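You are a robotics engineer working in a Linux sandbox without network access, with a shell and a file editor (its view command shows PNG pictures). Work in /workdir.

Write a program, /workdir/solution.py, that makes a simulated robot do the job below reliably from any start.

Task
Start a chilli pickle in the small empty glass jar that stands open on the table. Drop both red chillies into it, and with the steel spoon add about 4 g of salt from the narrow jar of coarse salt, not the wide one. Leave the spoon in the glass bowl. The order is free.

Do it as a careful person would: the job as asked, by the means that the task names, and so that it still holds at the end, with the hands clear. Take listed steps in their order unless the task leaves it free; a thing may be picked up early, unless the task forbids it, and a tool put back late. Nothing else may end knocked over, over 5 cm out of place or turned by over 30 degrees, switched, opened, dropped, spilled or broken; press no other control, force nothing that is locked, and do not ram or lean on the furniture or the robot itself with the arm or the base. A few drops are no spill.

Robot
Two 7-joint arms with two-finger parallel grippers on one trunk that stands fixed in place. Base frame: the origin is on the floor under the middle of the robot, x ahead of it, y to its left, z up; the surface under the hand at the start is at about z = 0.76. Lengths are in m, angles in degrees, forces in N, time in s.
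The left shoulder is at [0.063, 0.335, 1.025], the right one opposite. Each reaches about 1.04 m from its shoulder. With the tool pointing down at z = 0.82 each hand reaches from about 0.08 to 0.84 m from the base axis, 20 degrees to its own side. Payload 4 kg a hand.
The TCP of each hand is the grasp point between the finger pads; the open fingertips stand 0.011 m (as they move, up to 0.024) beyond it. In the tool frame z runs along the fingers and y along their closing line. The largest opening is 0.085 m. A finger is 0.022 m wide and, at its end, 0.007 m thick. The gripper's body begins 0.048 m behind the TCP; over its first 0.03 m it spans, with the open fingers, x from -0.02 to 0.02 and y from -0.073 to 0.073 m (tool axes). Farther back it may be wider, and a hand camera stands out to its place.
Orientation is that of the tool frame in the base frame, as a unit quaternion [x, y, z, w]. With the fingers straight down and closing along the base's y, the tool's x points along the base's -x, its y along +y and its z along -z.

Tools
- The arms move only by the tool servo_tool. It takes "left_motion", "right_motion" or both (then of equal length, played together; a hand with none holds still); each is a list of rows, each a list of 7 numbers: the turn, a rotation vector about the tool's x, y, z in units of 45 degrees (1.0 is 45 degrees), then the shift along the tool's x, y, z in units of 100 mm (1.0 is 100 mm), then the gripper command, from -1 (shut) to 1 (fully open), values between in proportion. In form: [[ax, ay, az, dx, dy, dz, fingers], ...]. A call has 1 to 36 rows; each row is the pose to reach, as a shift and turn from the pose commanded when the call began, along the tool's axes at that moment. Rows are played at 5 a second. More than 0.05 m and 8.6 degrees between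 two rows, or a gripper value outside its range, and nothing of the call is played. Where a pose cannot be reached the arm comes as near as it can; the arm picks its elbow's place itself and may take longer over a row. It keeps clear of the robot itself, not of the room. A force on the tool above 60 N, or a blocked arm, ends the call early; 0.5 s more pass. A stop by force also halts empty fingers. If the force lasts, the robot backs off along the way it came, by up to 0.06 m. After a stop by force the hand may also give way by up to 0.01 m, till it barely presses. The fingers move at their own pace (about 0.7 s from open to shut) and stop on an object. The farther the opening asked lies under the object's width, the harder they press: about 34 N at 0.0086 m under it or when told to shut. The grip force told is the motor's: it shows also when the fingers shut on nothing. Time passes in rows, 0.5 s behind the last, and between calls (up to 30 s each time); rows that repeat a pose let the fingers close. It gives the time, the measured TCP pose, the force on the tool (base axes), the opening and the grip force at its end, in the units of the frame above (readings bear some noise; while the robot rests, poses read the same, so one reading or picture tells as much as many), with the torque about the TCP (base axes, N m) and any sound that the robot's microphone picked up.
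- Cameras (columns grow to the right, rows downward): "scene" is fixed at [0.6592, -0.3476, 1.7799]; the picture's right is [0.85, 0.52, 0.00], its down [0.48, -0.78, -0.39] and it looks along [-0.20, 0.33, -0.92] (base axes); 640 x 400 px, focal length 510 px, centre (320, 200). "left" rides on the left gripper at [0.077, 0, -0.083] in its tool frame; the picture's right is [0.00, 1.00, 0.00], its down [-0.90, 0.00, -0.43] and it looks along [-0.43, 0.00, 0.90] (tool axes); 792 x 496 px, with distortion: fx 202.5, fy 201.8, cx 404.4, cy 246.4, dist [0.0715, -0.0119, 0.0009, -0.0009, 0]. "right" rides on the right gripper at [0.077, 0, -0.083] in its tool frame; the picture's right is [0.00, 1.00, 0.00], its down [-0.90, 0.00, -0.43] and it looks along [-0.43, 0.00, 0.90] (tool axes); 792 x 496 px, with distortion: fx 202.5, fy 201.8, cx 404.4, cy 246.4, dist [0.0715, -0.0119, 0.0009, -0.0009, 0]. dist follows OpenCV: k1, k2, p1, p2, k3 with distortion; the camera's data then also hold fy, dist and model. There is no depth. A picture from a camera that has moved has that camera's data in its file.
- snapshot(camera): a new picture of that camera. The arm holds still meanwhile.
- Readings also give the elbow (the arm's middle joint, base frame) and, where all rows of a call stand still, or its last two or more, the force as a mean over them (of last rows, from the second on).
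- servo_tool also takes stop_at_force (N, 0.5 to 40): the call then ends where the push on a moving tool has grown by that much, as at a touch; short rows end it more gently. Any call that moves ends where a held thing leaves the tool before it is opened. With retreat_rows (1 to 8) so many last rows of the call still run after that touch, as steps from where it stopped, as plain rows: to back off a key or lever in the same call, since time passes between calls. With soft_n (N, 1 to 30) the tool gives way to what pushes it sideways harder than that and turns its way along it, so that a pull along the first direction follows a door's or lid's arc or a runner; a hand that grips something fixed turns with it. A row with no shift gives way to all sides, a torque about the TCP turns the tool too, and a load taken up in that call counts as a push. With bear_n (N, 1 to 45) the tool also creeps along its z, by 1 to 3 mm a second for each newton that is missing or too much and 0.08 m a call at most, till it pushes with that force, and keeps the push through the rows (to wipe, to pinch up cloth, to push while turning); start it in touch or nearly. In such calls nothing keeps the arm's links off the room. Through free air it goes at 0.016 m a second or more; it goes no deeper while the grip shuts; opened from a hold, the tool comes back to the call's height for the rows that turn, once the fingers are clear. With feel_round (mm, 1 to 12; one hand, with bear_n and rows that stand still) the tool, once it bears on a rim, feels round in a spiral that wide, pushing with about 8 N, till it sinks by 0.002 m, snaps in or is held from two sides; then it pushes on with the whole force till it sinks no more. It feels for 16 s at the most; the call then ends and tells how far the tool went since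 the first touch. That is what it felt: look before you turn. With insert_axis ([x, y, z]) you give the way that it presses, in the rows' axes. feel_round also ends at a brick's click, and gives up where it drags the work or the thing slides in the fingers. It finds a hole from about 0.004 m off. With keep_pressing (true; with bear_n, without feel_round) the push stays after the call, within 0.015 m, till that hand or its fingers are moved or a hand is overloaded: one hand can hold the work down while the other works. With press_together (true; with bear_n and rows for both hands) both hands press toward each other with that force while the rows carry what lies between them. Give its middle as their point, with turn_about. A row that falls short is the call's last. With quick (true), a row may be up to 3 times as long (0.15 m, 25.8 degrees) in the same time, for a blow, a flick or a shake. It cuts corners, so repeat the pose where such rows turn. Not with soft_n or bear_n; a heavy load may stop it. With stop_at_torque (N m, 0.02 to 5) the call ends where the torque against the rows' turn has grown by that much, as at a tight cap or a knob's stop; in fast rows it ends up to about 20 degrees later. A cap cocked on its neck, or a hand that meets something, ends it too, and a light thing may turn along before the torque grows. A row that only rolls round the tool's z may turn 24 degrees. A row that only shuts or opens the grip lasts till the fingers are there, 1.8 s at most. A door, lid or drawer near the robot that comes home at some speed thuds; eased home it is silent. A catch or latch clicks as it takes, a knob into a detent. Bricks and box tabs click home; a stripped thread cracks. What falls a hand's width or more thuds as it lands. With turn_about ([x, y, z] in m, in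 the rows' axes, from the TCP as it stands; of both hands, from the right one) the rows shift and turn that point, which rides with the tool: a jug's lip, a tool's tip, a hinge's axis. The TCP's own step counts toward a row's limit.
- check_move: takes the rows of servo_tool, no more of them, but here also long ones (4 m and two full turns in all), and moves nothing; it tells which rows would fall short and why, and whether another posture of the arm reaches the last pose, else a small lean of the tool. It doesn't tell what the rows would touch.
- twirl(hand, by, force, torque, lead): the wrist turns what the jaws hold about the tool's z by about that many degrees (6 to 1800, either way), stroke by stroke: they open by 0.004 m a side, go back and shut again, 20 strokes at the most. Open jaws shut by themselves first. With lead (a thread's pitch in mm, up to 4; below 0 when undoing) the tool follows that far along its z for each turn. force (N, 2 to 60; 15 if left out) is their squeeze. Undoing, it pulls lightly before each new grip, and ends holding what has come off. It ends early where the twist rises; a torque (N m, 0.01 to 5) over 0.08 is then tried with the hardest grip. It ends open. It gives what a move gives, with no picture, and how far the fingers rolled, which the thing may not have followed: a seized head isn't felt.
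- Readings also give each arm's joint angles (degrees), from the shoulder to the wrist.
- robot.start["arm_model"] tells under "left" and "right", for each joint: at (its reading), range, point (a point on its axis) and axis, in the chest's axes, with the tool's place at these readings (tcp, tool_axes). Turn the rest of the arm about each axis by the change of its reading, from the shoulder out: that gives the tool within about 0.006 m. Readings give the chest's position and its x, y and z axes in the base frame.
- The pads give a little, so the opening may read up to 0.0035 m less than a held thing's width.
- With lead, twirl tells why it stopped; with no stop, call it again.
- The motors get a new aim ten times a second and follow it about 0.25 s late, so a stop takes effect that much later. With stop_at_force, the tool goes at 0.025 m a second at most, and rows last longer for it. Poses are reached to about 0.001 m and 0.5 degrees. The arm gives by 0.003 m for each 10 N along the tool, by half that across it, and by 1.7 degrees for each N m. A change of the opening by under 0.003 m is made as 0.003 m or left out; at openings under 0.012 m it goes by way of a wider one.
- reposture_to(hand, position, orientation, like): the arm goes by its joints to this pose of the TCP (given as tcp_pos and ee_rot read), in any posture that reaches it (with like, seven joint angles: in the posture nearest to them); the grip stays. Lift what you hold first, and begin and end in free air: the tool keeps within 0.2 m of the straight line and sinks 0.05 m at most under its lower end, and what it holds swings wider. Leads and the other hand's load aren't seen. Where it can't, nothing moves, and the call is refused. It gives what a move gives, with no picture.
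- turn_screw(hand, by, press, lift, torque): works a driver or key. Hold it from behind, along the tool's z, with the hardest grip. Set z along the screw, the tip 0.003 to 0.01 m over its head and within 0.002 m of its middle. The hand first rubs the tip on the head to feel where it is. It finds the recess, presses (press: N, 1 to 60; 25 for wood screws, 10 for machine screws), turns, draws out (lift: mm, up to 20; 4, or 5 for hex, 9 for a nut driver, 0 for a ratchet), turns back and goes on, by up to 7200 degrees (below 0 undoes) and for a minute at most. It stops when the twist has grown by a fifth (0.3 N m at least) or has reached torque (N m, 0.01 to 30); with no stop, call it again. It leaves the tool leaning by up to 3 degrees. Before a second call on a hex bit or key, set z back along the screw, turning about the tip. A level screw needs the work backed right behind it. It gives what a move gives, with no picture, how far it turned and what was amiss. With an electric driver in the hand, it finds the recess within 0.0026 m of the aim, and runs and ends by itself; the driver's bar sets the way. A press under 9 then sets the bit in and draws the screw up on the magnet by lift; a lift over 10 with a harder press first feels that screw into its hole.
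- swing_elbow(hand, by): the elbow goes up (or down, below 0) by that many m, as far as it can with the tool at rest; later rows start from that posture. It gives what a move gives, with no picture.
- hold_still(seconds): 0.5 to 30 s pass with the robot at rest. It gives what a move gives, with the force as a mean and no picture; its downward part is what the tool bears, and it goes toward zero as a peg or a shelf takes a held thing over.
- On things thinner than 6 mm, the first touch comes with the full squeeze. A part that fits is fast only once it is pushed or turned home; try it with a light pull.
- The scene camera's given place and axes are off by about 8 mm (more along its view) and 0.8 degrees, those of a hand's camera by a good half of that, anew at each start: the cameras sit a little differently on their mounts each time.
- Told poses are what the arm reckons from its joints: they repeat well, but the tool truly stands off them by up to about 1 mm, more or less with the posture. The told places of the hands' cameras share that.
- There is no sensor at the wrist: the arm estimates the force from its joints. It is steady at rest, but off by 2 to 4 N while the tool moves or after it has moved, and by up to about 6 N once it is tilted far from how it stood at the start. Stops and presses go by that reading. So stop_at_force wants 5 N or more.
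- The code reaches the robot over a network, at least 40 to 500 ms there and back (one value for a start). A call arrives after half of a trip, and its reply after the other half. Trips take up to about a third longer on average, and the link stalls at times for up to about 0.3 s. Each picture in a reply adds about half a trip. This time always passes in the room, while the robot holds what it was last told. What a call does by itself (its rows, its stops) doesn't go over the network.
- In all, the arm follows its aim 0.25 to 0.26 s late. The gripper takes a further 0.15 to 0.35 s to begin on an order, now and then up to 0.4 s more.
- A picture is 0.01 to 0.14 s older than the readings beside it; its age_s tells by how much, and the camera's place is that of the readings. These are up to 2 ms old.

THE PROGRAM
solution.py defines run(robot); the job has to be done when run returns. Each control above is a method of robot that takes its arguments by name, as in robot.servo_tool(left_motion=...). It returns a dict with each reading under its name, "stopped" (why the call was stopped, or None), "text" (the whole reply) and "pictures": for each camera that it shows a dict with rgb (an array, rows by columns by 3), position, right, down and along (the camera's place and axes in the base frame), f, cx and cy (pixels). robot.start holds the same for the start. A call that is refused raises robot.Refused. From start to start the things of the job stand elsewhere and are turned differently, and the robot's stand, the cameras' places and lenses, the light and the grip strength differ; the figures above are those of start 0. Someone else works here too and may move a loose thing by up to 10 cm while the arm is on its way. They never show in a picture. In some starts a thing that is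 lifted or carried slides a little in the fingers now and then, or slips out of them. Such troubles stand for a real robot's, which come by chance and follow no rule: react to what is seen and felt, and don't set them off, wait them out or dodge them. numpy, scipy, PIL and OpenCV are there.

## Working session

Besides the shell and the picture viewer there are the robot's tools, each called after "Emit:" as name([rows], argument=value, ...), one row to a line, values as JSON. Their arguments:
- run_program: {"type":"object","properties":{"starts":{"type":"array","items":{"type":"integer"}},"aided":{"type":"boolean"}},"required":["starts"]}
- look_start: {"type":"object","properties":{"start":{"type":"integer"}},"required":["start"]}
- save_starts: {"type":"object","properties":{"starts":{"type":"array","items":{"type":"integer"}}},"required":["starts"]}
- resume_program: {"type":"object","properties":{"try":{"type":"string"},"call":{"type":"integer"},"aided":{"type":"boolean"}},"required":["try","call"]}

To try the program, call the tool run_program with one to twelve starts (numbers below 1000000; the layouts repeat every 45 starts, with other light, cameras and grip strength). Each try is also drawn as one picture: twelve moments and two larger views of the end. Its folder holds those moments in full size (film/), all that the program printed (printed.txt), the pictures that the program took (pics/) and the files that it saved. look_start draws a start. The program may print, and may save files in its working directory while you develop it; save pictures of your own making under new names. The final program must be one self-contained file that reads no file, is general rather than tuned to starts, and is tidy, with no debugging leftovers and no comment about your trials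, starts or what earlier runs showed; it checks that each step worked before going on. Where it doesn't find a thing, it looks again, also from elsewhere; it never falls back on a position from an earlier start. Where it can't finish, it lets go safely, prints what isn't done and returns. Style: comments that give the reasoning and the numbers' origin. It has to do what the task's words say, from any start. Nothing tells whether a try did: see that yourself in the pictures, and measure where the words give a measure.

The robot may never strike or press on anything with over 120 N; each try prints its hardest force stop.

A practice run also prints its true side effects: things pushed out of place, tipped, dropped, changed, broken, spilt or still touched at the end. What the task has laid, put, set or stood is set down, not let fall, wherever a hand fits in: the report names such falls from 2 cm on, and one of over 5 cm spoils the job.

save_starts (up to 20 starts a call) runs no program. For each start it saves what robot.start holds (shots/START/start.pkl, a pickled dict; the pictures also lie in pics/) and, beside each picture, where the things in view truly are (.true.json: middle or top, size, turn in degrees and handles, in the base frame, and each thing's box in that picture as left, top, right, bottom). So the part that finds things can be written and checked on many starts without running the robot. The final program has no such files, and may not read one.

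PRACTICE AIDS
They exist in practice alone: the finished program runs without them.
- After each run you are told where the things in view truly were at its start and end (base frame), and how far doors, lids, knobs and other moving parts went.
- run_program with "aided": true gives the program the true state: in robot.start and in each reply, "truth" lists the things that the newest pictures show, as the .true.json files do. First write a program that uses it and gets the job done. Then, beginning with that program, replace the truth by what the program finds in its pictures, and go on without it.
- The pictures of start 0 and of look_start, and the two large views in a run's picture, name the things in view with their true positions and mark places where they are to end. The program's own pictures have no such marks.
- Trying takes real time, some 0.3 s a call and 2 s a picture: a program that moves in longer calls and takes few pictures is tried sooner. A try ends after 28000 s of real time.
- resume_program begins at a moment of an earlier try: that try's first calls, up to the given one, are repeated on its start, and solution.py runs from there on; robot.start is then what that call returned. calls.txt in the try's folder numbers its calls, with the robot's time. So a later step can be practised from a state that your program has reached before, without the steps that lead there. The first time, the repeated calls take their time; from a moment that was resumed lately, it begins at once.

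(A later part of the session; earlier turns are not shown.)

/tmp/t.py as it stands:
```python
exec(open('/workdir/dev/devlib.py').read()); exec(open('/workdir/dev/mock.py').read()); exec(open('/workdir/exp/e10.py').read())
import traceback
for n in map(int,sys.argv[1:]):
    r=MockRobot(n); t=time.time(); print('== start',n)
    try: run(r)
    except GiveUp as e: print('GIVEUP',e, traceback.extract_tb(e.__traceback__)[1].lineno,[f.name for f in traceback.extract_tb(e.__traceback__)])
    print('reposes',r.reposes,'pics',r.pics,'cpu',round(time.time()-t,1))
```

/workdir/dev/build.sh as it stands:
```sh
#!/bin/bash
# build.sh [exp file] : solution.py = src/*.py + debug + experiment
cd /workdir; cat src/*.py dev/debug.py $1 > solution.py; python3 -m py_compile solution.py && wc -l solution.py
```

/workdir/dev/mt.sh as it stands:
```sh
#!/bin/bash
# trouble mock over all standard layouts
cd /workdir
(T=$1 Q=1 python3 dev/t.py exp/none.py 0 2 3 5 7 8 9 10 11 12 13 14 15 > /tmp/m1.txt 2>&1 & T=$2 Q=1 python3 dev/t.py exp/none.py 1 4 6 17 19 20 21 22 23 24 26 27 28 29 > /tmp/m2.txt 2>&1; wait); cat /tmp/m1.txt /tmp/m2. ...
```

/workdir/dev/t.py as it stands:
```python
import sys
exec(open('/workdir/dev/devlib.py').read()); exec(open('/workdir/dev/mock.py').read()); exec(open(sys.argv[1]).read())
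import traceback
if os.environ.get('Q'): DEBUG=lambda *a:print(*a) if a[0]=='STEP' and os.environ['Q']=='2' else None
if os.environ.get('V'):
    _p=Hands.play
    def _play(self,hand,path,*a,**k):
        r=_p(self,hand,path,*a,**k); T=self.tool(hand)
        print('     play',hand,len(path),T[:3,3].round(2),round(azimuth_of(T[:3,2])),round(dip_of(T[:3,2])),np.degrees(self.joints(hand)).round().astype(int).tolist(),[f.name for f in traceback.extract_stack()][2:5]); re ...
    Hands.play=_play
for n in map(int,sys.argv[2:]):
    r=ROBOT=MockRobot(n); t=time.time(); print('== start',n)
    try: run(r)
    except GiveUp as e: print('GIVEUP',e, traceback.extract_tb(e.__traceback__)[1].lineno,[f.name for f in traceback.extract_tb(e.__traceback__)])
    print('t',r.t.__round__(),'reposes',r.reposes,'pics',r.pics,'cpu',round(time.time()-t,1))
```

```bash
cd /workdir && dev/mt.sh 1 2 | tail -120
```

```text
== start 0
  MOVED glass bowl [ 0.045 -0.06   0.   ] ['insist', 'return_spoon', 'lay_spoon_down', 'come_to']
t 367 reposes 1 pics 66 cpu 13.1
== start 2
  MOVED empty jar [-0.014 -0.074  0.   ] ['clear_footing', 'stand_on_clean_cloth', 'take_by_neck', 'come_to']
  MOVED empty jar [ 0.067 -0.038  0.   ] ['insist', 'clear_footing', 'settle', 'stays']
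  MOVED glass bowl [ 0.004 -0.048  0.   ] ['insist', 'add_salt', 'take_spoon', 'spoon_still_there']
  MOVED empty jar [0.015 0.062 0.   ] ['insist', 'add_chillies', 'drop_chilli', 'come_to']
t 488 reposes 0 pics 108 cpu 19.6
== start 3
  MOVED empty jar [-0.042  0.044  0.   ] ['insist', 'add_chillies', 'drop_chilli', 'come_to']
t 302 reposes 0 pics 62 cpu 13.4
== start 5
  MOVED empty jar [-0.094 -0.024  0.   ] ['insist', 'clear_footing', 'settle', 'stays']
  MOVED glass bowl [-0.013  0.079  0.   ] ['add_salt', 'take_spoon', 'turn_spoon', 'spoon_still_there']
  MOVED glass bowl [0.015 0.039 0.   ] ['add_salt', 'take_spoon', 'turn_spoon', 'spoon_still_there']
Trying again: the left hand has no clear way to the place.
Trying again: the left hand has no clear way to the place.
  MOVED empty jar [-0.024  0.029  0.   ] ['insist', 'add_chillies', 'drop_chilli', 'chilli_went_in']
Trying again: the left hand has no clear way to the place.
Trying again: the left hand has no clear way to the place.
  MOVED salt jar [-0.037  0.084  0.   ] ['<lambda>', 'mind', 'look_at', 'come_to']
  MOVED salt jar [ 0.036 -0.008  0.   ] ['<lambda>', 'mind', 'look_at', 'come_to']
Not done: add the salt (the left hand has no clear way to the place).
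In the jar: about 0.0 g of salt and 2 red chillies.
t 232 reposes 0 pics 78 cpu 19.6
== start 7
  MOVED glass bowl [ 0.02  -0.084  0.   ] ['insist', 'add_salt', 'take_spoon', 'spoon_still_there']
  MOVED glass bowl [-0.059 -0.077  0.   ] ['take_spoon', 'look_for_spoon', 'look_at', 'come_to']
  MOVED glass bowl [-0.007  0.041  0.   ] ['insist', 'add_salt', 'take_spoon', 'spoon_still_there']
  MOVED salt jar [-0.002 -0.088  0.   ] ['insist', 'add_salt', 'return_salt_jar', 'put_salt_jar_back']
  MOVED glass bowl [0.084 0.028 0.   ] ['insist', 'return_spoon', 'lay_spoon_down', 'come_to']
t 571 reposes 1 pics 119 cpu 26.0
== start 8
  MOVED empty jar [0.009 0.035 0.   ] ['insist', 'add_chillies', 'drop_chilli', 'come_to']
t 329 reposes 1 pics 62 cpu 13.6
== start 9
  MOVED salt jar [ 0.01  -0.049  0.   ] ['<lambda>', 'mind', 'look_at', 'come_to']
  MOVED salt jar [-0.016  0.039  0.   ] ['<lambda>', 'mind', 'look_at', 'come_to']
t 365 reposes 0 pics 73 cpu 17.5
== start 10
  MOVED glass bowl [-0.    -0.042  0.   ] ['add_salt', 'take_spoon', 'turn_spoon', 'spoon_still_there']
t 322 reposes 0 pics 63 cpu 13.0
== start 11
  MOVED glass bowl [0.032 0.015 0.   ] ['add_salt', 'take_spoon', 'turn_spoon', 'spoon_still_there']
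  MOVED salt jar [ 0.08  -0.026  0.   ] ['<lambda>', 'mind', 'settle', 'stays']
Trying again: the left hand has no clear way to the place.
t 348 reposes 0 pics 81 cpu 14.8
== start 12
  MOVED empty jar [0.007 0.029 0.   ] ['settle', 'stays', 'look_at', 'come_to']
t 331 reposes 1 pics 64 cpu 12.6
== start 13
  MOVED glass bowl [0.031 0.009 0.   ] ['insist', 'return_spoon', 'lay_spoon_down', 'come_to']
  MOVED salt jar [ 0.062 -0.067  0.   ] ['<lambda>', 'mind', 'look_at', 'come_to']
t 324 reposes 0 pics 65 cpu 13.5
== start 14
  MOVED empty jar [ 0.   -0.04  0.  ] ['insist', 'clear_footing', 'look_down_on', 'come_to']
t 352 reposes 0 pics 69 cpu 15.4
== start 15
  MOVED salt jar [0.098 0.005 0.   ] ['insist', 'add_salt', 'take_salt_jar', 'come_to']
  MOVED salt jar [-0.037 -0.004  0.   ] ['insist', 'add_salt', 'return_salt_jar', 'put_salt_jar_back']
  MOVED empty jar [0.005 0.084 0.   ] ['insist', 'add_chillies', 'drop_chilli', 'come_to']
t 526 reposes 0 pics 109 cpu 21.6
== start 1
t 392 reposes 0 pics 90 cpu 16.0
== start 4
  MOVED empty jar [0.072 0.052 0.   ] ['insist', 'clear_footing', 'look_down_on', 'come_to']
  MOVED salt jar [-0.093  0.033  0.   ] ['insist', 'add_salt', 'take_salt_jar', 'come_to']
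  MOVED salt jar [-0.038  0.043  0.   ] ['insist', 'add_salt', 'take_salt_jar', 'come_to']
  MOVED salt jar [0.01  0.039 0.   ] ['insist', 'add_salt', 'take_salt_jar', 'come_to']
  MOVED empty jar [-0.041  0.012  0.   ] ['insist', 'add_salt', 'empty_spoon', 'come_to']
  MOVED empty jar [-0.085 -0.033  0.   ] ['insist', 'add_chillies', 'drop_chilli', 'come_to']
  MOVED salt jar [-0.045 -0.082  0.   ] ['<lambda>', 'mind', 'settle', 'stays']
t 458 reposes 0 pics 109 cpu 21.4
== start 6
  MOVED empty jar [-0.012 -0.084  0.   ] ['insist', 'add_salt', 'empty_spoon', 'come_to']
  MOVED salt jar [-0.016  0.077  0.   ] ['attempt', 'insist', 'return_salt_jar', 'put_salt_jar_back']
  MOVED empty jar [0.024 0.034 0.   ] ['<lambda>', 'mind', 'look_at', 'come_to']
t 351 reposes 0 pics 78 cpu 16.2
== start 17
  MOVED empty jar [-0.026  0.032  0.   ] ['settle', 'stays', 'look_at', 'come_to']
  MOVED glass bowl [0.015 0.074 0.   ] ['add_salt', 'take_spoon', 'turn_spoon', 'spoon_still_there']
  MOVED salt jar [-0.003 -0.043  0.   ] ['insist', 'add_salt', 'take_salt_jar', 'come_to']
t 439 reposes 1 pics 93 cpu 20.4
== start 19
  MOVED salt jar [ 0.037 -0.051  0.   ] ['insist', 'add_salt', 'take_salt_jar', 'come_to']
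  MOVED empty jar [-0.03  -0.061  0.   ] ['insist', 'add_salt', 'empty_spoon', 'come_to']
t 306 reposes 0 pics 66 cpu 12.6
== start 20
  MOVED glass bowl [0.044 0.004 0.   ] ['insist', 'add_salt', 'take_spoon', 'spoon_still_there']
  MOVED empty jar [-0.001 -0.053  0.   ] ['insist', 'add_salt', 'empty_spoon', 'come_to']
  MOVED empty jar [-0.018 -0.028  0.   ] ['insist', 'add_salt', 'empty_spoon', 'come_to']
  MOVED empty jar [-0.07  -0.033  0.   ] ['insist', 'add_chillies', 'drop_chilli', 'chilli_went_in']
t 414 reposes 0 pics 97 cpu 17.7
== start 21
  MOVED empty jar [0.074 0.012 0.   ] ['insist', 'clear_footing', 'settle', 'stays']
  MOVED salt jar [-0.016 -0.058  0.   ] ['insist', 'add_salt', 'take_salt_jar', 'come_to']
  MOVED empty jar [ 0.024 -0.02   0.   ] ['insist', 'add_salt', 'empty_spoon', 'come_to']
  MOVED empty jar [0.054 0.064 0.   ] ['insist', 'add_chillies', 'drop_chilli', 'chilli_went_in']
  MOVED salt jar [ 0.009 -0.079  0.   ] ['<lambda>', 'mind', 'settle', 'stays']
t 307 reposes 0 pics 74 cpu 13.8
== start 22
  MOVED salt jar [-0.044 -0.088  0.   ] ['<lambda>', 'mind', 'settle', 'stays']
t 487 reposes 1 pics 90 cpu 19.4
== start 23
t 330 reposes 0 pics 61 cpu 12.8
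== start 24
  MOVED empty jar [0.038 0.089 0.   ] ['insist', 'add_chillies', 'drop_chilli', 'come_to']
t 332 reposes 0 pics 60 cpu 15.1
== start 26
t 326 reposes 0 pics 59 cpu 12.6
== start 27
t 343 reposes 0 pics 66 cpu 13.0
== start 28
t 351 reposes 0 pics 66 cpu 13.4
== start 29
  MOVED empty jar [-0.056 -0.07   0.   ] ['clear_footing', 'stand_on_clean_cloth', 'take_by_neck', 'come_to']
t 359 reposes 0 pics 79 cpu 12.3
```

```bash
cd /workdir && dev/build.sh exp/none.py && rm -rf src_025 && cp -r src src_025
```

```text
2241 solution.py
```

Emit:
run_program(starts=[4,20,18,23,29,28,5,21], aided=true)

```text
start 4: the program ran to its end; ended at 362 s after 189 calls; force stops 0; side effects: none; picture: runs/025_start4/film.png
truly, at the start (base frame, m): chilli middle [0.252, -0.004, 0.763], turned 149.0 degrees; empty jar middle [0.664, 0.085, 0.819], turned 146.0 degrees; chilli middle [0.261, -0.267, 0.764], turned -72.0 degrees; spoon middle [0.683, 0.26, 0.8], turned 13.0 degrees; salt jar middle [0.982, 0.264, 0.821], turned -75.0 degrees; glass bowl middle [0.638, 0.258, 0.787], turned -90.0 degrees; candle middle [0.49, 0.265, 0.782], turned -90.0 degrees; chilli middle [0.509, -0.103, 0.764], turned -90.0 degrees; turmeric slice middle [0.497, -0.014, 0.767], turned 50.0 degrees; ginger slice middle [0.504, 0.147, 0.773], turned -170.0 degrees; turmeric slice middle [0.519, 0.003, 0.773], turned -170.0 degrees; ginger slice middle [0.502, 0.148, 0.768], turned -90.0 degrees; turmeric slice middle [0.526, -0.022, 0.769], turned -20.0 degrees; chilli middle [0.509, -0.173, 0.763], turned -95.0 degrees; turmeric slice middle [0.502, 0.02, 0.768], turned 120.0 degrees; blue saucer middle [0.515, -0.005, 0.769], turned -90.0 degrees
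truly, at the end (base frame, m): chilli middle [0.667, 0.062, 0.796], turned -115.0 degrees; empty jar middle [0.666, 0.061, 0.819], turned 146.0 degrees; chilli middle [0.67, 0.055, 0.793], turned -160.0 degrees; spoon middle [0.62, 0.225, 0.799], turned -121.0 degrees; salt jar middle [0.981, 0.262, 0.821], turned -72.0 degrees; glass bowl middle [0.641, 0.261, 0.787], turned -90.0 degrees; ginger slice middle [0.504, 0.147, 0.773], turned -170.0 degrees; ginger slice middle [0.527, 0.109, 0.767], turned 50.0 degrees; ginger slice middle [0.533, 0.14, 0.768], turned 120.0 degrees; ginger slice middle [0.499, 0.119, 0.768], turned -20.0 degrees; white saucer middle [0.515, 0.13, 0.769], turned -90.0 degrees; ginger slice middle [0.502, 0.148, 0.768], turned -90.0 degrees; leafy twig middle [0.634, 0.182, 0.766], turned -90.0 degrees; turmeric slice middle [0.519, 0.003, 0.773], turned -170.0 degrees; turmeric slice middle [0.502, 0.02, 0.768], turned 120.0 degrees; turmeric slice middle [0.517, 0.0, 0.768], turned -90.0 degrees
Trying again: the right arm cannot change its posture.
In the jar: about 3.8 g of salt and 2 red chillies.

start 20: the program ran to its end; ended at 286 s after 168 calls; force stops 0; side effects: none; picture: runs/025_start20/film.png
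truly, at the start (base frame, m): chilli middle [0.441, 0.059, 0.763], turned 166.0 degrees; empty jar middle [0.832, 0.019, 0.819], turned 5.0 degrees; chilli middle [0.319, 0.082, 0.764], turned 139.0 degrees; spoon middle [0.733, 0.21, 0.8], turned 13.0 degrees; salt jar middle [0.97, 0.126, 0.821], turned 171.0 degrees; glass bowl middle [0.688, 0.208, 0.787], turned -90.0 degrees; chilli middle [0.559, -0.153, 0.764], turned -90.0 degrees; turmeric slice middle [0.547, -0.064, 0.767], turned 50.0 degrees; chilli middle [0.559, -0.223, 0.763], turned -95.0 degrees; turmeric slice middle [0.569, -0.047, 0.773], turned -170.0 degrees; turmeric slice middle [0.576, -0.072, 0.769], turned -20.0 degrees; blue saucer middle [0.565, -0.055, 0.769], turned -90.0 degrees; turmeric slice middle [0.567, -0.05, 0.768], turned -90.0 degrees; turmeric slice middle [0.552, -0.03, 0.768], turned 120.0 degrees; chilli middle [0.558, -0.285, 0.763], turned -89.0 degrees; candle middle [0.54, 0.215, 0.782], turned -90.0 degrees
truly, at the end (base frame, m): chilli middle [0.826, 0.006, 0.798], turned -174.0 degrees; empty jar middle [0.826, -0.002, 0.819], turned 5.0 degrees; chilli middle [0.826, -0.003, 0.792], turned 48.0 degrees; spoon middle [0.666, 0.176, 0.799], turned -124.0 degrees; salt jar middle [0.969, 0.125, 0.821], turned 171.0 degrees; glass bowl middle [0.69, 0.21, 0.787], turned -90.0 degrees; red pepper spike middle [0.795, -0.15, 0.77], turned -90.0 degrees; turmeric slice middle [0.569, -0.047, 0.773], turned -170.0 degrees; candle middle [0.54, 0.215, 0.782], turned -90.0 degrees; turmeric slice middle [0.576, -0.072, 0.769], turned -20.0 degrees; lemon wedge middle [0.571, 0.431, 0.77], turned -85.0 degrees; turmeric slice middle [0.567, -0.05, 0.768], turned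 -90.0 degrees; blue saucer middle [0.565, -0.055, 0.769], turned -90.0 degrees; lemon wedge middle [0.602, 0.431, 0.771], turned -88.0 degrees; turmeric slice middle [0.552, -0.03, 0.768], turned 120.0 degrees; turmeric slice middle [0.547, -0.064, 0.767], turned 50.0 degrees
In the jar: about 4.6 g of salt and 2 red chillies.

start 18: the program ran to its end; ended at 529 s after 296 calls; force stops 0; side effects: none; picture: runs/025_start18/film.png
truly, at the start (base frame, m): chilli middle [0.618, -0.205, 0.763], turned -62.0 degrees; empty jar middle [0.996, 0.13, 0.819], turned -10.0 degrees; chilli middle [0.835, -0.459, 0.764], turned 97.0 degrees; spoon middle [0.794, 0.172, 0.8], turned 58.0 degrees; salt jar middle [1.008, 0.481, 0.821], turned 98.0 degrees; glass bowl middle [0.764, 0.139, 0.787], turned -45.0 degrees; lemon wedge middle [0.491, 0.247, 0.77], turned -53.0 degrees; lemon wedge middle [0.523, 0.214, 0.77], turned -40.0 degrees; lemon wedge middle [0.511, 0.271, 0.771], turned -46.0 degrees; lemon wedge middle [0.545, 0.236, 0.771], turned -43.0 degrees; steel plate middle [0.52, 0.244, 0.77], turned -45.0 degrees; lemon wedge middle [0.531, 0.291, 0.77], turned -38.0 degrees; lemon wedge middle [0.566, 0.257, 0.77], turned -55.0 degrees
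truly, at the end (base frame, m): chilli middle [0.948, 0.158, 0.797], turned -7.0 degrees; empty jar middle [0.948, 0.157, 0.819], turned 7.0 degrees; chilli middle [1.019, -0.168, 0.764], turned 76.0 degrees; spoon middle [0.743, 0.104, 0.799], turned -115.0 degrees; salt jar middle [1.007, 0.482, 0.821], turned 98.0 degrees; glass bowl middle [0.762, 0.141, 0.787], turned -46.0 degrees; leafy twig middle [0.814, 0.082, 0.766], turned -45.0 degrees; ginger slice middle [0.764, -0.058, 0.768], turned 25.0 degrees; ginger slice middle [0.747, -0.034, 0.773], turned -125.0 degrees; ginger slice middle [0.745, -0.035, 0.768], turned -45.0 degrees; white saucer middle [0.767, -0.039, 0.769], turned -45.0 degrees; turmeric slice middle [0.835, -0.125, 0.768], turned 165.0 degrees; ginger slice middle [0.791, -0.045, 0.767], turned 95.0 degrees; ginger slice middle [0.772, -0.019, 0.768], turned 165.0 degrees; turmeric slice middle [0.86, -0.125, 0.773], turned -125.0 degrees; turmeric slice middle [0.856, -0.153, 0.767], turned 95.0 degrees
Trying again: the chilli slipped out of the right hand.
Trying again: 1 out of reach.
Trying again: 1 out of reach.
Trying again: 1 out of reach.
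Trying again: 1 out of reach.
Not done: drop both red chillies in (1 out of reach).
In the jar: about 3.7 g of salt and 1 red chillies.

start 23: the program ran to its end; ended at 406 s after 210 calls; force stops 0; side effects: none; picture: runs/025_start23/film.png
truly, at the start (base frame, m): chilli middle [0.425, -0.104, 0.763], turned -167.0 degrees; empty jar middle [0.792, -0.021, 0.819], turned 154.0 degrees; chilli middle [0.289, -0.267, 0.764], turned 60.0 degrees; spoon middle [0.683, 0.16, 0.8], turned 13.0 degrees; salt jar middle [0.965, 0.308, 0.821], turned -42.0 degrees; glass bowl middle [0.638, 0.158, 0.787], turned -90.0 degrees; candle middle [0.49, 0.165, 0.782], turned -90.0 degrees; ginger slice middle [0.504, 0.047, 0.773], turned -170.0 degrees; chilli middle [0.509, -0.203, 0.764], turned -90.0 degrees; turmeric slice middle [0.497, -0.114, 0.767], turned 50.0 degrees; ginger slice middle [0.502, 0.048, 0.768], turned -90.0 degrees; turmeric slice middle [0.519, -0.097, 0.773], turned -170.0 degrees; turmeric slice middle [0.526, -0.122, 0.769], turned -20.0 degrees; blue saucer middle [0.515, -0.105, 0.769], turned -90.0 degrees; chilli middle [0.509, -0.273, 0.763], turned -95.0 degrees; turmeric slice middle [0.517, -0.1, 0.768], turned -90.0 degrees
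truly, at the end (base frame, m): chilli middle [0.795, -0.037, 0.804], turned 111.0 degrees; empty jar middle [0.787, -0.04, 0.819], turned 153.0 degrees; chilli middle [0.793, -0.05, 0.794], turned 170.0 degrees; spoon middle [0.616, 0.125, 0.799], turned -126.0 degrees; salt jar middle [0.965, 0.308, 0.821], turned -42.0 degrees; glass bowl middle [0.639, 0.159, 0.787], turned -90.0 degrees; steel bowl middle [0.83, 0.445, 0.815], turned -90.0 degrees; red pepper spike middle [0.745, -0.2, 0.77], turned -90.0 degrees; turmeric slice middle [0.519, -0.097, 0.773], turned -170.0 degrees; turmeric slice middle [0.526, -0.122, 0.769], turned -20.0 degrees; turmeric slice middle [0.517, -0.1, 0.768], turned -90.0 degrees; blue saucer middle [0.515, -0.105, 0.769], turned -90.0 degrees; turmeric slice middle [0.502, -0.08, 0.768], turned 120.0 degrees; ginger slice middle [0.527, 0.009, 0.767], turned 50.0 degrees; turmeric slice middle [0.497, -0.114, 0.767], turned 50.0 degrees; clay cup middle [0.725, 0.455, 0.78], turned -90.0 degrees
In the jar: about 4.3 g of salt and 2 red chillies.

start 29: the program ran to its end; ended at 319 s after 182 calls; force stops 0; side effects: none; picture: runs/025_start29/film.png
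truly, at the start (base frame, m): chilli middle [0.318, 0.094, 0.763], turned -4.0 degrees; empty jar middle [0.783, 0.048, 0.819], turned 115.0 degrees; chilli middle [0.246, -0.108, 0.764], turned 172.0 degrees; spoon middle [0.683, 0.21, 0.8], turned 13.0 degrees; salt jar middle [0.871, 0.185, 0.821], turned 77.0 degrees; glass bowl middle [0.638, 0.208, 0.787], turned -90.0 degrees; candle middle [0.49, 0.215, 0.782], turned -90.0 degrees; lemon wedge middle [0.521, 0.431, 0.77], turned -85.0 degrees; lemon wedge middle [0.552, 0.431, 0.771], turned -88.0 degrees; ginger slice middle [0.504, 0.097, 0.773], turned -170.0 degrees; lemon wedge middle [0.582, 0.431, 0.77], turned -100.0 degrees; ginger slice middle [0.502, 0.098, 0.768], turned -90.0 degrees; steel plate middle [0.54, 0.455, 0.77], turned -90.0 degrees; lemon wedge middle [0.522, 0.477, 0.77], turned -98.0 degrees; ginger slice middle [0.533, 0.09, 0.768], turned 120.0 degrees; lemon wedge middle [0.553, 0.48, 0.771], turned -91.0 degrees
truly, at the end (base frame, m): chilli middle [0.804, 0.073, 0.799], turned 67.0 degrees; empty jar middle [0.804, 0.081, 0.819], turned 115.0 degrees; chilli middle [0.807, 0.082, 0.791], turned 138.0 degrees; spoon middle [0.617, 0.175, 0.799], turned -124.0 degrees; salt jar middle [0.871, 0.185, 0.821], turned 77.0 degrees; glass bowl middle [0.639, 0.209, 0.787], turned -90.0 degrees; leafy twig middle [0.634, 0.132, 0.766], turned -90.0 degrees; chilli middle [0.508, -0.285, 0.763], turned -89.0 degrees; chilli middle [0.509, -0.223, 0.763], turned -95.0 degrees; garlic bulb middle [0.666, -0.315, 0.771], turned 35.0 degrees; garlic bulb middle [0.656, -0.349, 0.772], turned -127.0 degrees; ginger slice middle [0.533, 0.09, 0.768], turned 120.0 degrees; turmeric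 root middle [0.509, -0.384, 0.768], turned -90.0 degrees; garlic bulb middle [0.692, -0.342, 0.772], turned -156.0 degrees; ginger slice middle [0.527, 0.059, 0.767], turned 50.0 degrees; ginger slice middle [0.504, 0.097, 0.773], turned -170.0 degrees
In the jar: about 3.6 g of salt and 2 red chillies.

start 28: the program ran to its end; ended at 368 s after 199 calls; force stops 0; side effects: none; picture: runs/025_start28/film.png
truly, at the start (base frame, m): chilli middle [0.399, 0.081, 0.763], turned 116.0 degrees; empty jar middle [0.644, -0.06, 0.819], turned -39.0 degrees; chilli middle [0.302, -0.256, 0.764], turned -81.0 degrees; spoon middle [0.683, 0.16, 0.8], turned 13.0 degrees; salt jar middle [0.978, 0.25, 0.821], turned -162.0 degrees; glass bowl middle [0.638, 0.158, 0.787], turned -90.0 degrees; candle middle [0.49, 0.165, 0.782], turned -90.0 degrees; ginger slice middle [0.504, 0.047, 0.773], turned -170.0 degrees; ginger slice middle [0.502, 0.048, 0.768], turned -90.0 degrees; ginger slice middle [0.533, 0.04, 0.768], turned 120.0 degrees; ginger slice middle [0.499, 0.019, 0.768], turned -20.0 degrees; white saucer middle [0.515, 0.03, 0.769], turned -90.0 degrees; lemon wedge middle [0.521, 0.381, 0.77], turned -85.0 degrees; ginger slice middle [0.527, 0.009, 0.767], turned 50.0 degrees; lemon wedge middle [0.552, 0.381, 0.771], turned -88.0 degrees; leafy twig middle [0.634, 0.082, 0.766], turned -90.0 degrees
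truly, at the end (base frame, m): chilli middle [0.642, -0.066, 0.796], turned 30.0 degrees; empty jar middle [0.644, -0.06, 0.819], turned -39.0 degrees; chilli middle [0.65, -0.061, 0.792], turned -134.0 degrees; spoon middle [0.618, 0.126, 0.799], turned -125.0 degrees; salt jar middle [0.976, 0.251, 0.821], turned -170.0 degrees; glass bowl middle [0.642, 0.16, 0.787], turned -91.0 degrees; turmeric slice middle [0.519, -0.097, 0.773], turned -170.0 degrees; turmeric slice middle [0.526, -0.122, 0.769], turned -20.0 degrees; turmeric slice middle [0.517, -0.1, 0.768], turned -90.0 degrees; blue saucer middle [0.515, -0.105, 0.769], turned -90.0 degrees; turmeric slice middle [0.497, -0.114, 0.767], turned 50.0 degrees; turmeric slice middle [0.502, -0.08, 0.768], turned 120.0 degrees; chilli middle [0.509, -0.203, 0.764], turned -90.0 degrees; ginger slice middle [0.527, 0.009, 0.767], turned 50.0 degrees; steel bowl middle [0.83, 0.445, 0.815], turned -90.0 degrees; ginger slice middle [0.499, 0.019, 0.768], turned -20.0 degrees
In the jar: about 3.6 g of salt and 2 red chillies.

start 5: the program ran to its end; ended at 449 s after 287 calls; force stops 0; side effects: none; picture: runs/025_start5/film.png
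truly, at the start (base frame, m): chilli middle [0.331, -0.124, 0.763], turned -177.0 degrees; empty jar middle [0.87, -0.073, 0.819], turned 153.0 degrees; chilli middle [0.391, -0.39, 0.764], turned -154.0 degrees; spoon middle [0.733, 0.11, 0.8], turned 13.0 degrees; salt jar middle [0.818, 0.228, 0.821], turned 152.0 degrees; glass bowl middle [0.688, 0.108, 0.787], turned -90.0 degrees; candle middle [0.54, 0.115, 0.782], turned -90.0 degrees; ginger slice middle [0.554, -0.002, 0.773], turned -170.0 degrees; ginger slice middle [0.552, -0.002, 0.768], turned -90.0 degrees; lemon wedge middle [0.571, 0.332, 0.77], turned -85.0 degrees; ginger slice middle [0.549, -0.031, 0.768], turned -20.0 degrees; white saucer middle [0.565, -0.02, 0.769], turned -90.0 degrees; ginger slice middle [0.583, -0.01, 0.768], turned 120.0 degrees; lemon wedge middle [0.602, 0.331, 0.771], turned -88.0 degrees; ginger slice middle [0.577, -0.041, 0.767], turned 50.0 degrees; lemon wedge middle [0.572, 0.377, 0.77], turned -98.0 degrees
truly, at the end (base frame, m): chilli middle [0.916, 0.007, 0.796], turned 101.0 degrees; empty jar middle [0.917, 0.003, 0.819], turned 150.0 degrees; chilli middle [0.919, 0.0, 0.792], turned 174.0 degrees; spoon middle [0.663, 0.08, 0.799], turned -131.0 degrees; salt jar middle [0.818, 0.227, 0.821], turned 147.0 degrees; glass bowl middle [0.689, 0.112, 0.787], turned -90.0 degrees; lemon wedge middle [0.632, 0.332, 0.77], turned -100.0 degrees; lemon wedge middle [0.602, 0.331, 0.771], turned -88.0 degrees; lemon wedge middle [0.631, 0.38, 0.77], turned -83.0 degrees; lemon wedge middle [0.571, 0.332, 0.77], turned -85.0 degrees; lemon wedge middle [0.603, 0.38, 0.771], turned -91.0 degrees; leafy twig middle [0.684, 0.032, 0.766], turned -90.0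 degrees; steel plate middle [0.59, 0.355, 0.77], turned -90.0 degrees; lemon wedge middle [0.572, 0.377, 0.77], turned -98.0 degrees; clay cup middle [0.775, 0.405, 0.78], turned -90.0 degrees; candle middle [0.54, 0.115, 0.782], turned -90.0 degrees
In the jar: about 3.8 g of salt and 2 red chillies.

start 21: the program ran to its end; ended at 485 s after 281 calls; force stops 0; side effects: none; picture: runs/025_start21/film.png
truly, at the start (base frame, m): chilli middle [0.413, -0.184, 0.763], turned 68.0 degrees; empty jar middle [0.684, -0.184, 0.819], turned 80.0 degrees; chilli middle [0.299, -0.198, 0.764], turned 133.0 degrees; spoon middle [0.733, 0.21, 0.8], turned 13.0 degrees; salt jar middle [0.847, 0.328, 0.821], turned -36.0 degrees; glass bowl middle [0.688, 0.208, 0.787], turned -90.0 degrees; chilli middle [0.559, -0.153, 0.764], turned -90.0 degrees; turmeric slice middle [0.547, -0.064, 0.767], turned 50.0 degrees; chilli middle [0.559, -0.223, 0.763], turned -95.0 degrees; turmeric slice middle [0.569, -0.047, 0.773], turned -170.0 degrees; turmeric slice middle [0.576, -0.072, 0.769], turned -20.0 degrees; blue saucer middle [0.565, -0.055, 0.769], turned -90.0 degrees; turmeric slice middle [0.567, -0.05, 0.768], turned -90.0 degrees; turmeric slice middle [0.552, -0.03, 0.768], turned 120.0 degrees; chilli middle [0.558, -0.285, 0.763], turned -89.0 degrees; candle middle [0.54, 0.215, 0.782], turned -90.0 degrees
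truly, at the end (base frame, m): chilli middle [0.683, -0.18, 0.796], turned 63.0 degrees; empty jar middle [0.684, -0.184, 0.819], turned 80.0 degrees; chilli middle [0.688, -0.183, 0.791], turned 157.0 degrees; spoon middle [0.666, 0.175, 0.799], turned -125.0 degrees; salt jar middle [0.847, 0.329, 0.821], turned -35.0 degrees; glass bowl middle [0.689, 0.209, 0.787], turned -90.0 degrees; chilli middle [0.559, -0.223, 0.763], turned -95.0 degrees; chilli middle [0.559, -0.153, 0.764], turned -90.0 degrees; chilli middle [0.558, -0.285, 0.763], turned -89.0 degrees; lemon wedge middle [0.632, 0.431, 0.77], turned -100.0 degrees; turmeric slice middle [0.576, -0.072, 0.769], turned -20.0 degrees; lemon wedge middle [0.602, 0.431, 0.771], turned -88.0 degrees; turmeric slice middle [0.547, -0.064, 0.767], turned 50.0 degrees; turmeric slice middle [0.569, -0.047, 0.773], turned -170.0 degrees; blue saucer middle [0.565, -0.055, 0.769], turned -90.0 degrees; turmeric slice middle [0.567, -0.05, 0.768], turned -90.0 degrees
Trying again: no further red chilli is to be seen.
Trying again: no further red chilli is to be seen.
Trying again: no further red chilli is to be seen.
Trying again: no further red chilli is to be seen.
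Not done: drop both red chillies in (no further red chilli is to be seen).
In the jar: about 3.8 g of salt and 1 red chillies.
```

```bash
cd /workdir; grep -v "^      pic" runs/025_start21/log.txt | sed -n '/STEP keep the pickle/,$p' | cut -c1-260 | head -70
```

```text
STEP keep the pickle jar still 203.8 None
   pinch plans [(np.float64(12.8), 'left'), (np.float64(8.4), 'right')]
   cand [ 0.302 -0.2    0.766] len 0.064 w 0.0111 str 2.89 score 3.20
   cand [ 0.411 -0.182  0.766] len 0.069 w 0.0101 str 2.85 score 3.18
   pod [ 0.3041 -0.199   0.7645] [array([ 0.3031, -0.2003,  0.7645])] (0.0, (1, 0, 0)) [[0.413, -0.184, 0.763], [0.299, -0.198, 0.764], [0.559, -0.223, 0.763], [0.559, -0.153, 0.764], [0.558, -0.285, 0.763]]
   grasp right chilli 0.0095 35.6 [2.6, 0.0, 1.2] 216.4
   check empty jar [ 0.6846 -0.1836  0.878 ] [-0.0002  0.0002  0.    ] 0.63 dip 57 [[0.684, -0.184, 0.819]]
   check empty jar [ 0.6848 -0.1833  0.878 ] [0.0002 0.0003 0.    ] 0.66 dip 64 [[0.684, -0.184, 0.819]]
   check empty jar [ 0.6845 -0.1832  0.878 ] [-0.0003  0.0001  0.    ] 0.74 dip 66 [[0.684, -0.184, 0.819]]
   cand [ 0.696 -0.299  0.766] len 0.048 w 0.0180 str 2.76 score 2.96
   dropped 1 315 [[0.413, -0.184, 0.763], [0.687, -0.184, 0.791], [0.559, -0.223, 0.763], [0.559, -0.153, 0.764], [0.558, -0.285, 0.763]]
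   pinch plans [(np.float64(13.5), 'left'), (np.float64(9.3), 'right')]
   cand [ 0.413 -0.183  0.766] len 0.065 w 0.0102 str 2.97 score 3.33
   pod [ 0.4131 -0.1823  0.7645] [array([ 0.4129, -0.1819,  0.7645])] (0.0, (1, 0, 0)) [[0.413, -0.184, 0.763], [0.687, -0.184, 0.791], [0.559, -0.153, 0.764], [0.559, -0.223, 0.763], [0.558, -0.285, 0.763]]
   grasp right chilli 0.0092 35.6 [0.3, 0.2, 1.7] 242.4
   check empty jar [ 0.6845 -0.1832  0.878 ] [ 0. -0.  0.] 0.61 dip 57 [[0.684, -0.184, 0.819]]
   check empty jar [ 0.6848 -0.1831  0.878 ] [0.0003 0.0001 0.    ] 0.63 dip 64 [[0.684, -0.184, 0.819]]
   check empty jar [ 0.6849 -0.1835  0.878 ] [ 0.0001 -0.0004  0.    ] 0.78 dip 66 [[0.684, -0.184, 0.819]]
   cand [ 0.695 -0.298  0.766] len 0.044 w 0.0162 str 2.80 score 3.00
   dropped 0 477 [[0.683, -0.18, 0.796], [0.688, -0.183, 0.791], [0.559, -0.223, 0.763], [0.559, -0.153, 0.764], [0.558, -0.285, 0.763]]
   pinch plans [(np.float64(60.6), 'right')]
   pod [ 0.6957 -0.2976  0.7645] [] (29.0, (1, 28, -15)) [[0.683, -0.18, 0.796], [0.688, -0.183, 0.791], [0.558, -0.285, 0.763], [0.559, -0.223, 0.763], [0.559, -0.153, 0.764]]
   cand [0.765 0.49  0.766] len 0.040 w 0.0174 str 1.72 score 1.59
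   cand [0.799 0.544 0.766] len 0.050 w 0.0201 str 1.71 score 0.39
   cand [0.799 0.532 0.766] len 0.048 w 0.0101 str 1.73 score 0.36
MISHAP no further red chilli is to be seen 292.9 None [array([0.55, 0.1 , 1.06]), array([ 0.55, -0.1 ,  1.06])]
   cand [0.766 0.49  0.766] len 0.040 w 0.0171 str 1.73 score 1.60
   cand [0.799 0.543 0.766] len 0.051 w 0.0222 str 1.74 score 0.49
   cand [0.799 0.532 0.766] len 0.050 w 0.0100 str 1.71 score 0.20
MISHAP no further red chilli is to be seen 324.1 None [array([0.55, 0.1 , 1.06]), array([ 0.55, -0.1 ,  1.06])]
   cand [ 0.781 -0.172  0.766] len 0.036 w 0.0075 str 1.79 score 1.46
   cand [0.799 0.545 0.766] len 0.051 w 0.0209 str 1.75 score 0.43
   cand [0.801 0.531 0.766] len 0.041 w 0.0104 str 1.76 score 0.33
MISHAP no further red chilli is to be seen 353.6 None [array([0.55 , 0.101, 1.06 ]), array([ 0.55, -0.1 ,  1.06])]
STEP drop both red chillies in 353.6 no further red chilli is to be seen
   check salt jar [0.8459 0.3289 0.8835] [-0.0006 -0.0008  0.    ] 0.71 dip 66 [[0.847, 0.329, 0.821]]
   check salt jar [0.8462 0.3293 0.8835] [0.0003 0.0004 0.    ] 0.71 dip 66 [[0.847, 0.329, 0.821]]
   check salt jar [0.8462 0.3293 0.8835] [-0.0001 -0.      0.    ] 0.7 dip 66 [[0.847, 0.329, 0.821]]
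STEP leave the salt jar in its place 363.2 None
   check empty jar [ 0.6845 -0.1832  0.878 ] [-0.0004  0.0002  0.    ] 0.74 dip 65 [[0.684, -0.184, 0.819]]
   check empty jar [ 0.6845 -0.1833  0.878 ] [ 0. -0.  0.] 0.74 dip 65 [[0.684, -0.184, 0.819]]
   check empty jar [ 0.6844 -0.1833  0.878 ] [-0.0002 -0.      0.    ] 0.73 dip 65 [[0.684, -0.184, 0.819]]
STEP leave the pickle jar in its place 371.0 None
   cand [0.765 0.49  0.766] len 0.041 w 0.0169 str 1.72 score 1.51
   cand [0.799 0.544 0.766] len 0.048 w 0.0215 str 1.73 score 0.41
   cand [0.801 0.53  0.766] len 0.047 w 0.0087 str 1.70 score 0.22
MISHAP no further red chilli is to be seen 401.1 None [array([0.55 , 0.101, 1.06 ]), array([ 0.551, -0.1  ,  1.06 ])]
   cand [0.767 0.49  0.766] len 0.040 w 0.0181 str 1.73 score 1.63
   cand [0.799 0.544 0.766] len 0.049 w 0.0198 str 1.75 score 0.44
   cand [0.802 0.531 0.766] len 0.041 w 0.0097 str 1.73 score 0.29
MISHAP no further red chilli is to be seen 433.9 None [array([0.551, 0.101, 1.059]), array([ 0.55 , -0.1  ,  1.061])]
   cand [0.768 0.49  0.766] len 0.042 w 0.0163 str 1.78 score 1.64
   cand [ 0.783 -0.17   0.766] len 0.035 w 0.0070 str 1.78 score 1.44
   cand [0.802 0.543 0.766] len 0.053 w 0.0208 str 1.75 score 0.48
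MISHAP no further red chilli is to be seen 466.6 None [array([0.55 , 0.101, 1.059]), array([ 0.55 , -0.099,  1.06 ])]
STEP drop both red chillies in 466.6 no further red chilli is to be seen
   check salt jar [0.8459 0.3294 0.8835] [-0.0003  0.0001  0.    ] 0.71 dip 66 [[0.847, 0.329, 0.821]]
   check salt jar [0.846  0.3295 0.8835] [0.0001 0.0001 0.    ] 0.69 dip 66 [[0.847, 0.329, 0.821]]
   check salt jar [0.846  0.3293 0.8835] [ 0.     -0.0002  0.    ] 0.7 dip 66 [[0.847, 0.329, 0.821]]
STEP leave the salt jar in its place 476.5 None
   check empty jar [ 0.6845 -0.1833  0.878 ] [ 0.0002 -0.      0.    ] 0.73 dip 65 [[0.684, -0.184, 0.819]]
   check empty jar [ 0.6844 -0.1833  0.878 ] [-0.0001  0.0001  0.    ] 0.7 dip 65 [[0.684, -0.184, 0.819]]
   check empty jar [ 0.6846 -0.1833  0.878 ] [ 0.0002 -0.      0.    ] 0.71 dip 65 [[0.684, -0.184, 0.819]]
STEP leave the pickle jar in its place 484.9 None
STEP clear the hands 484.9 None
```

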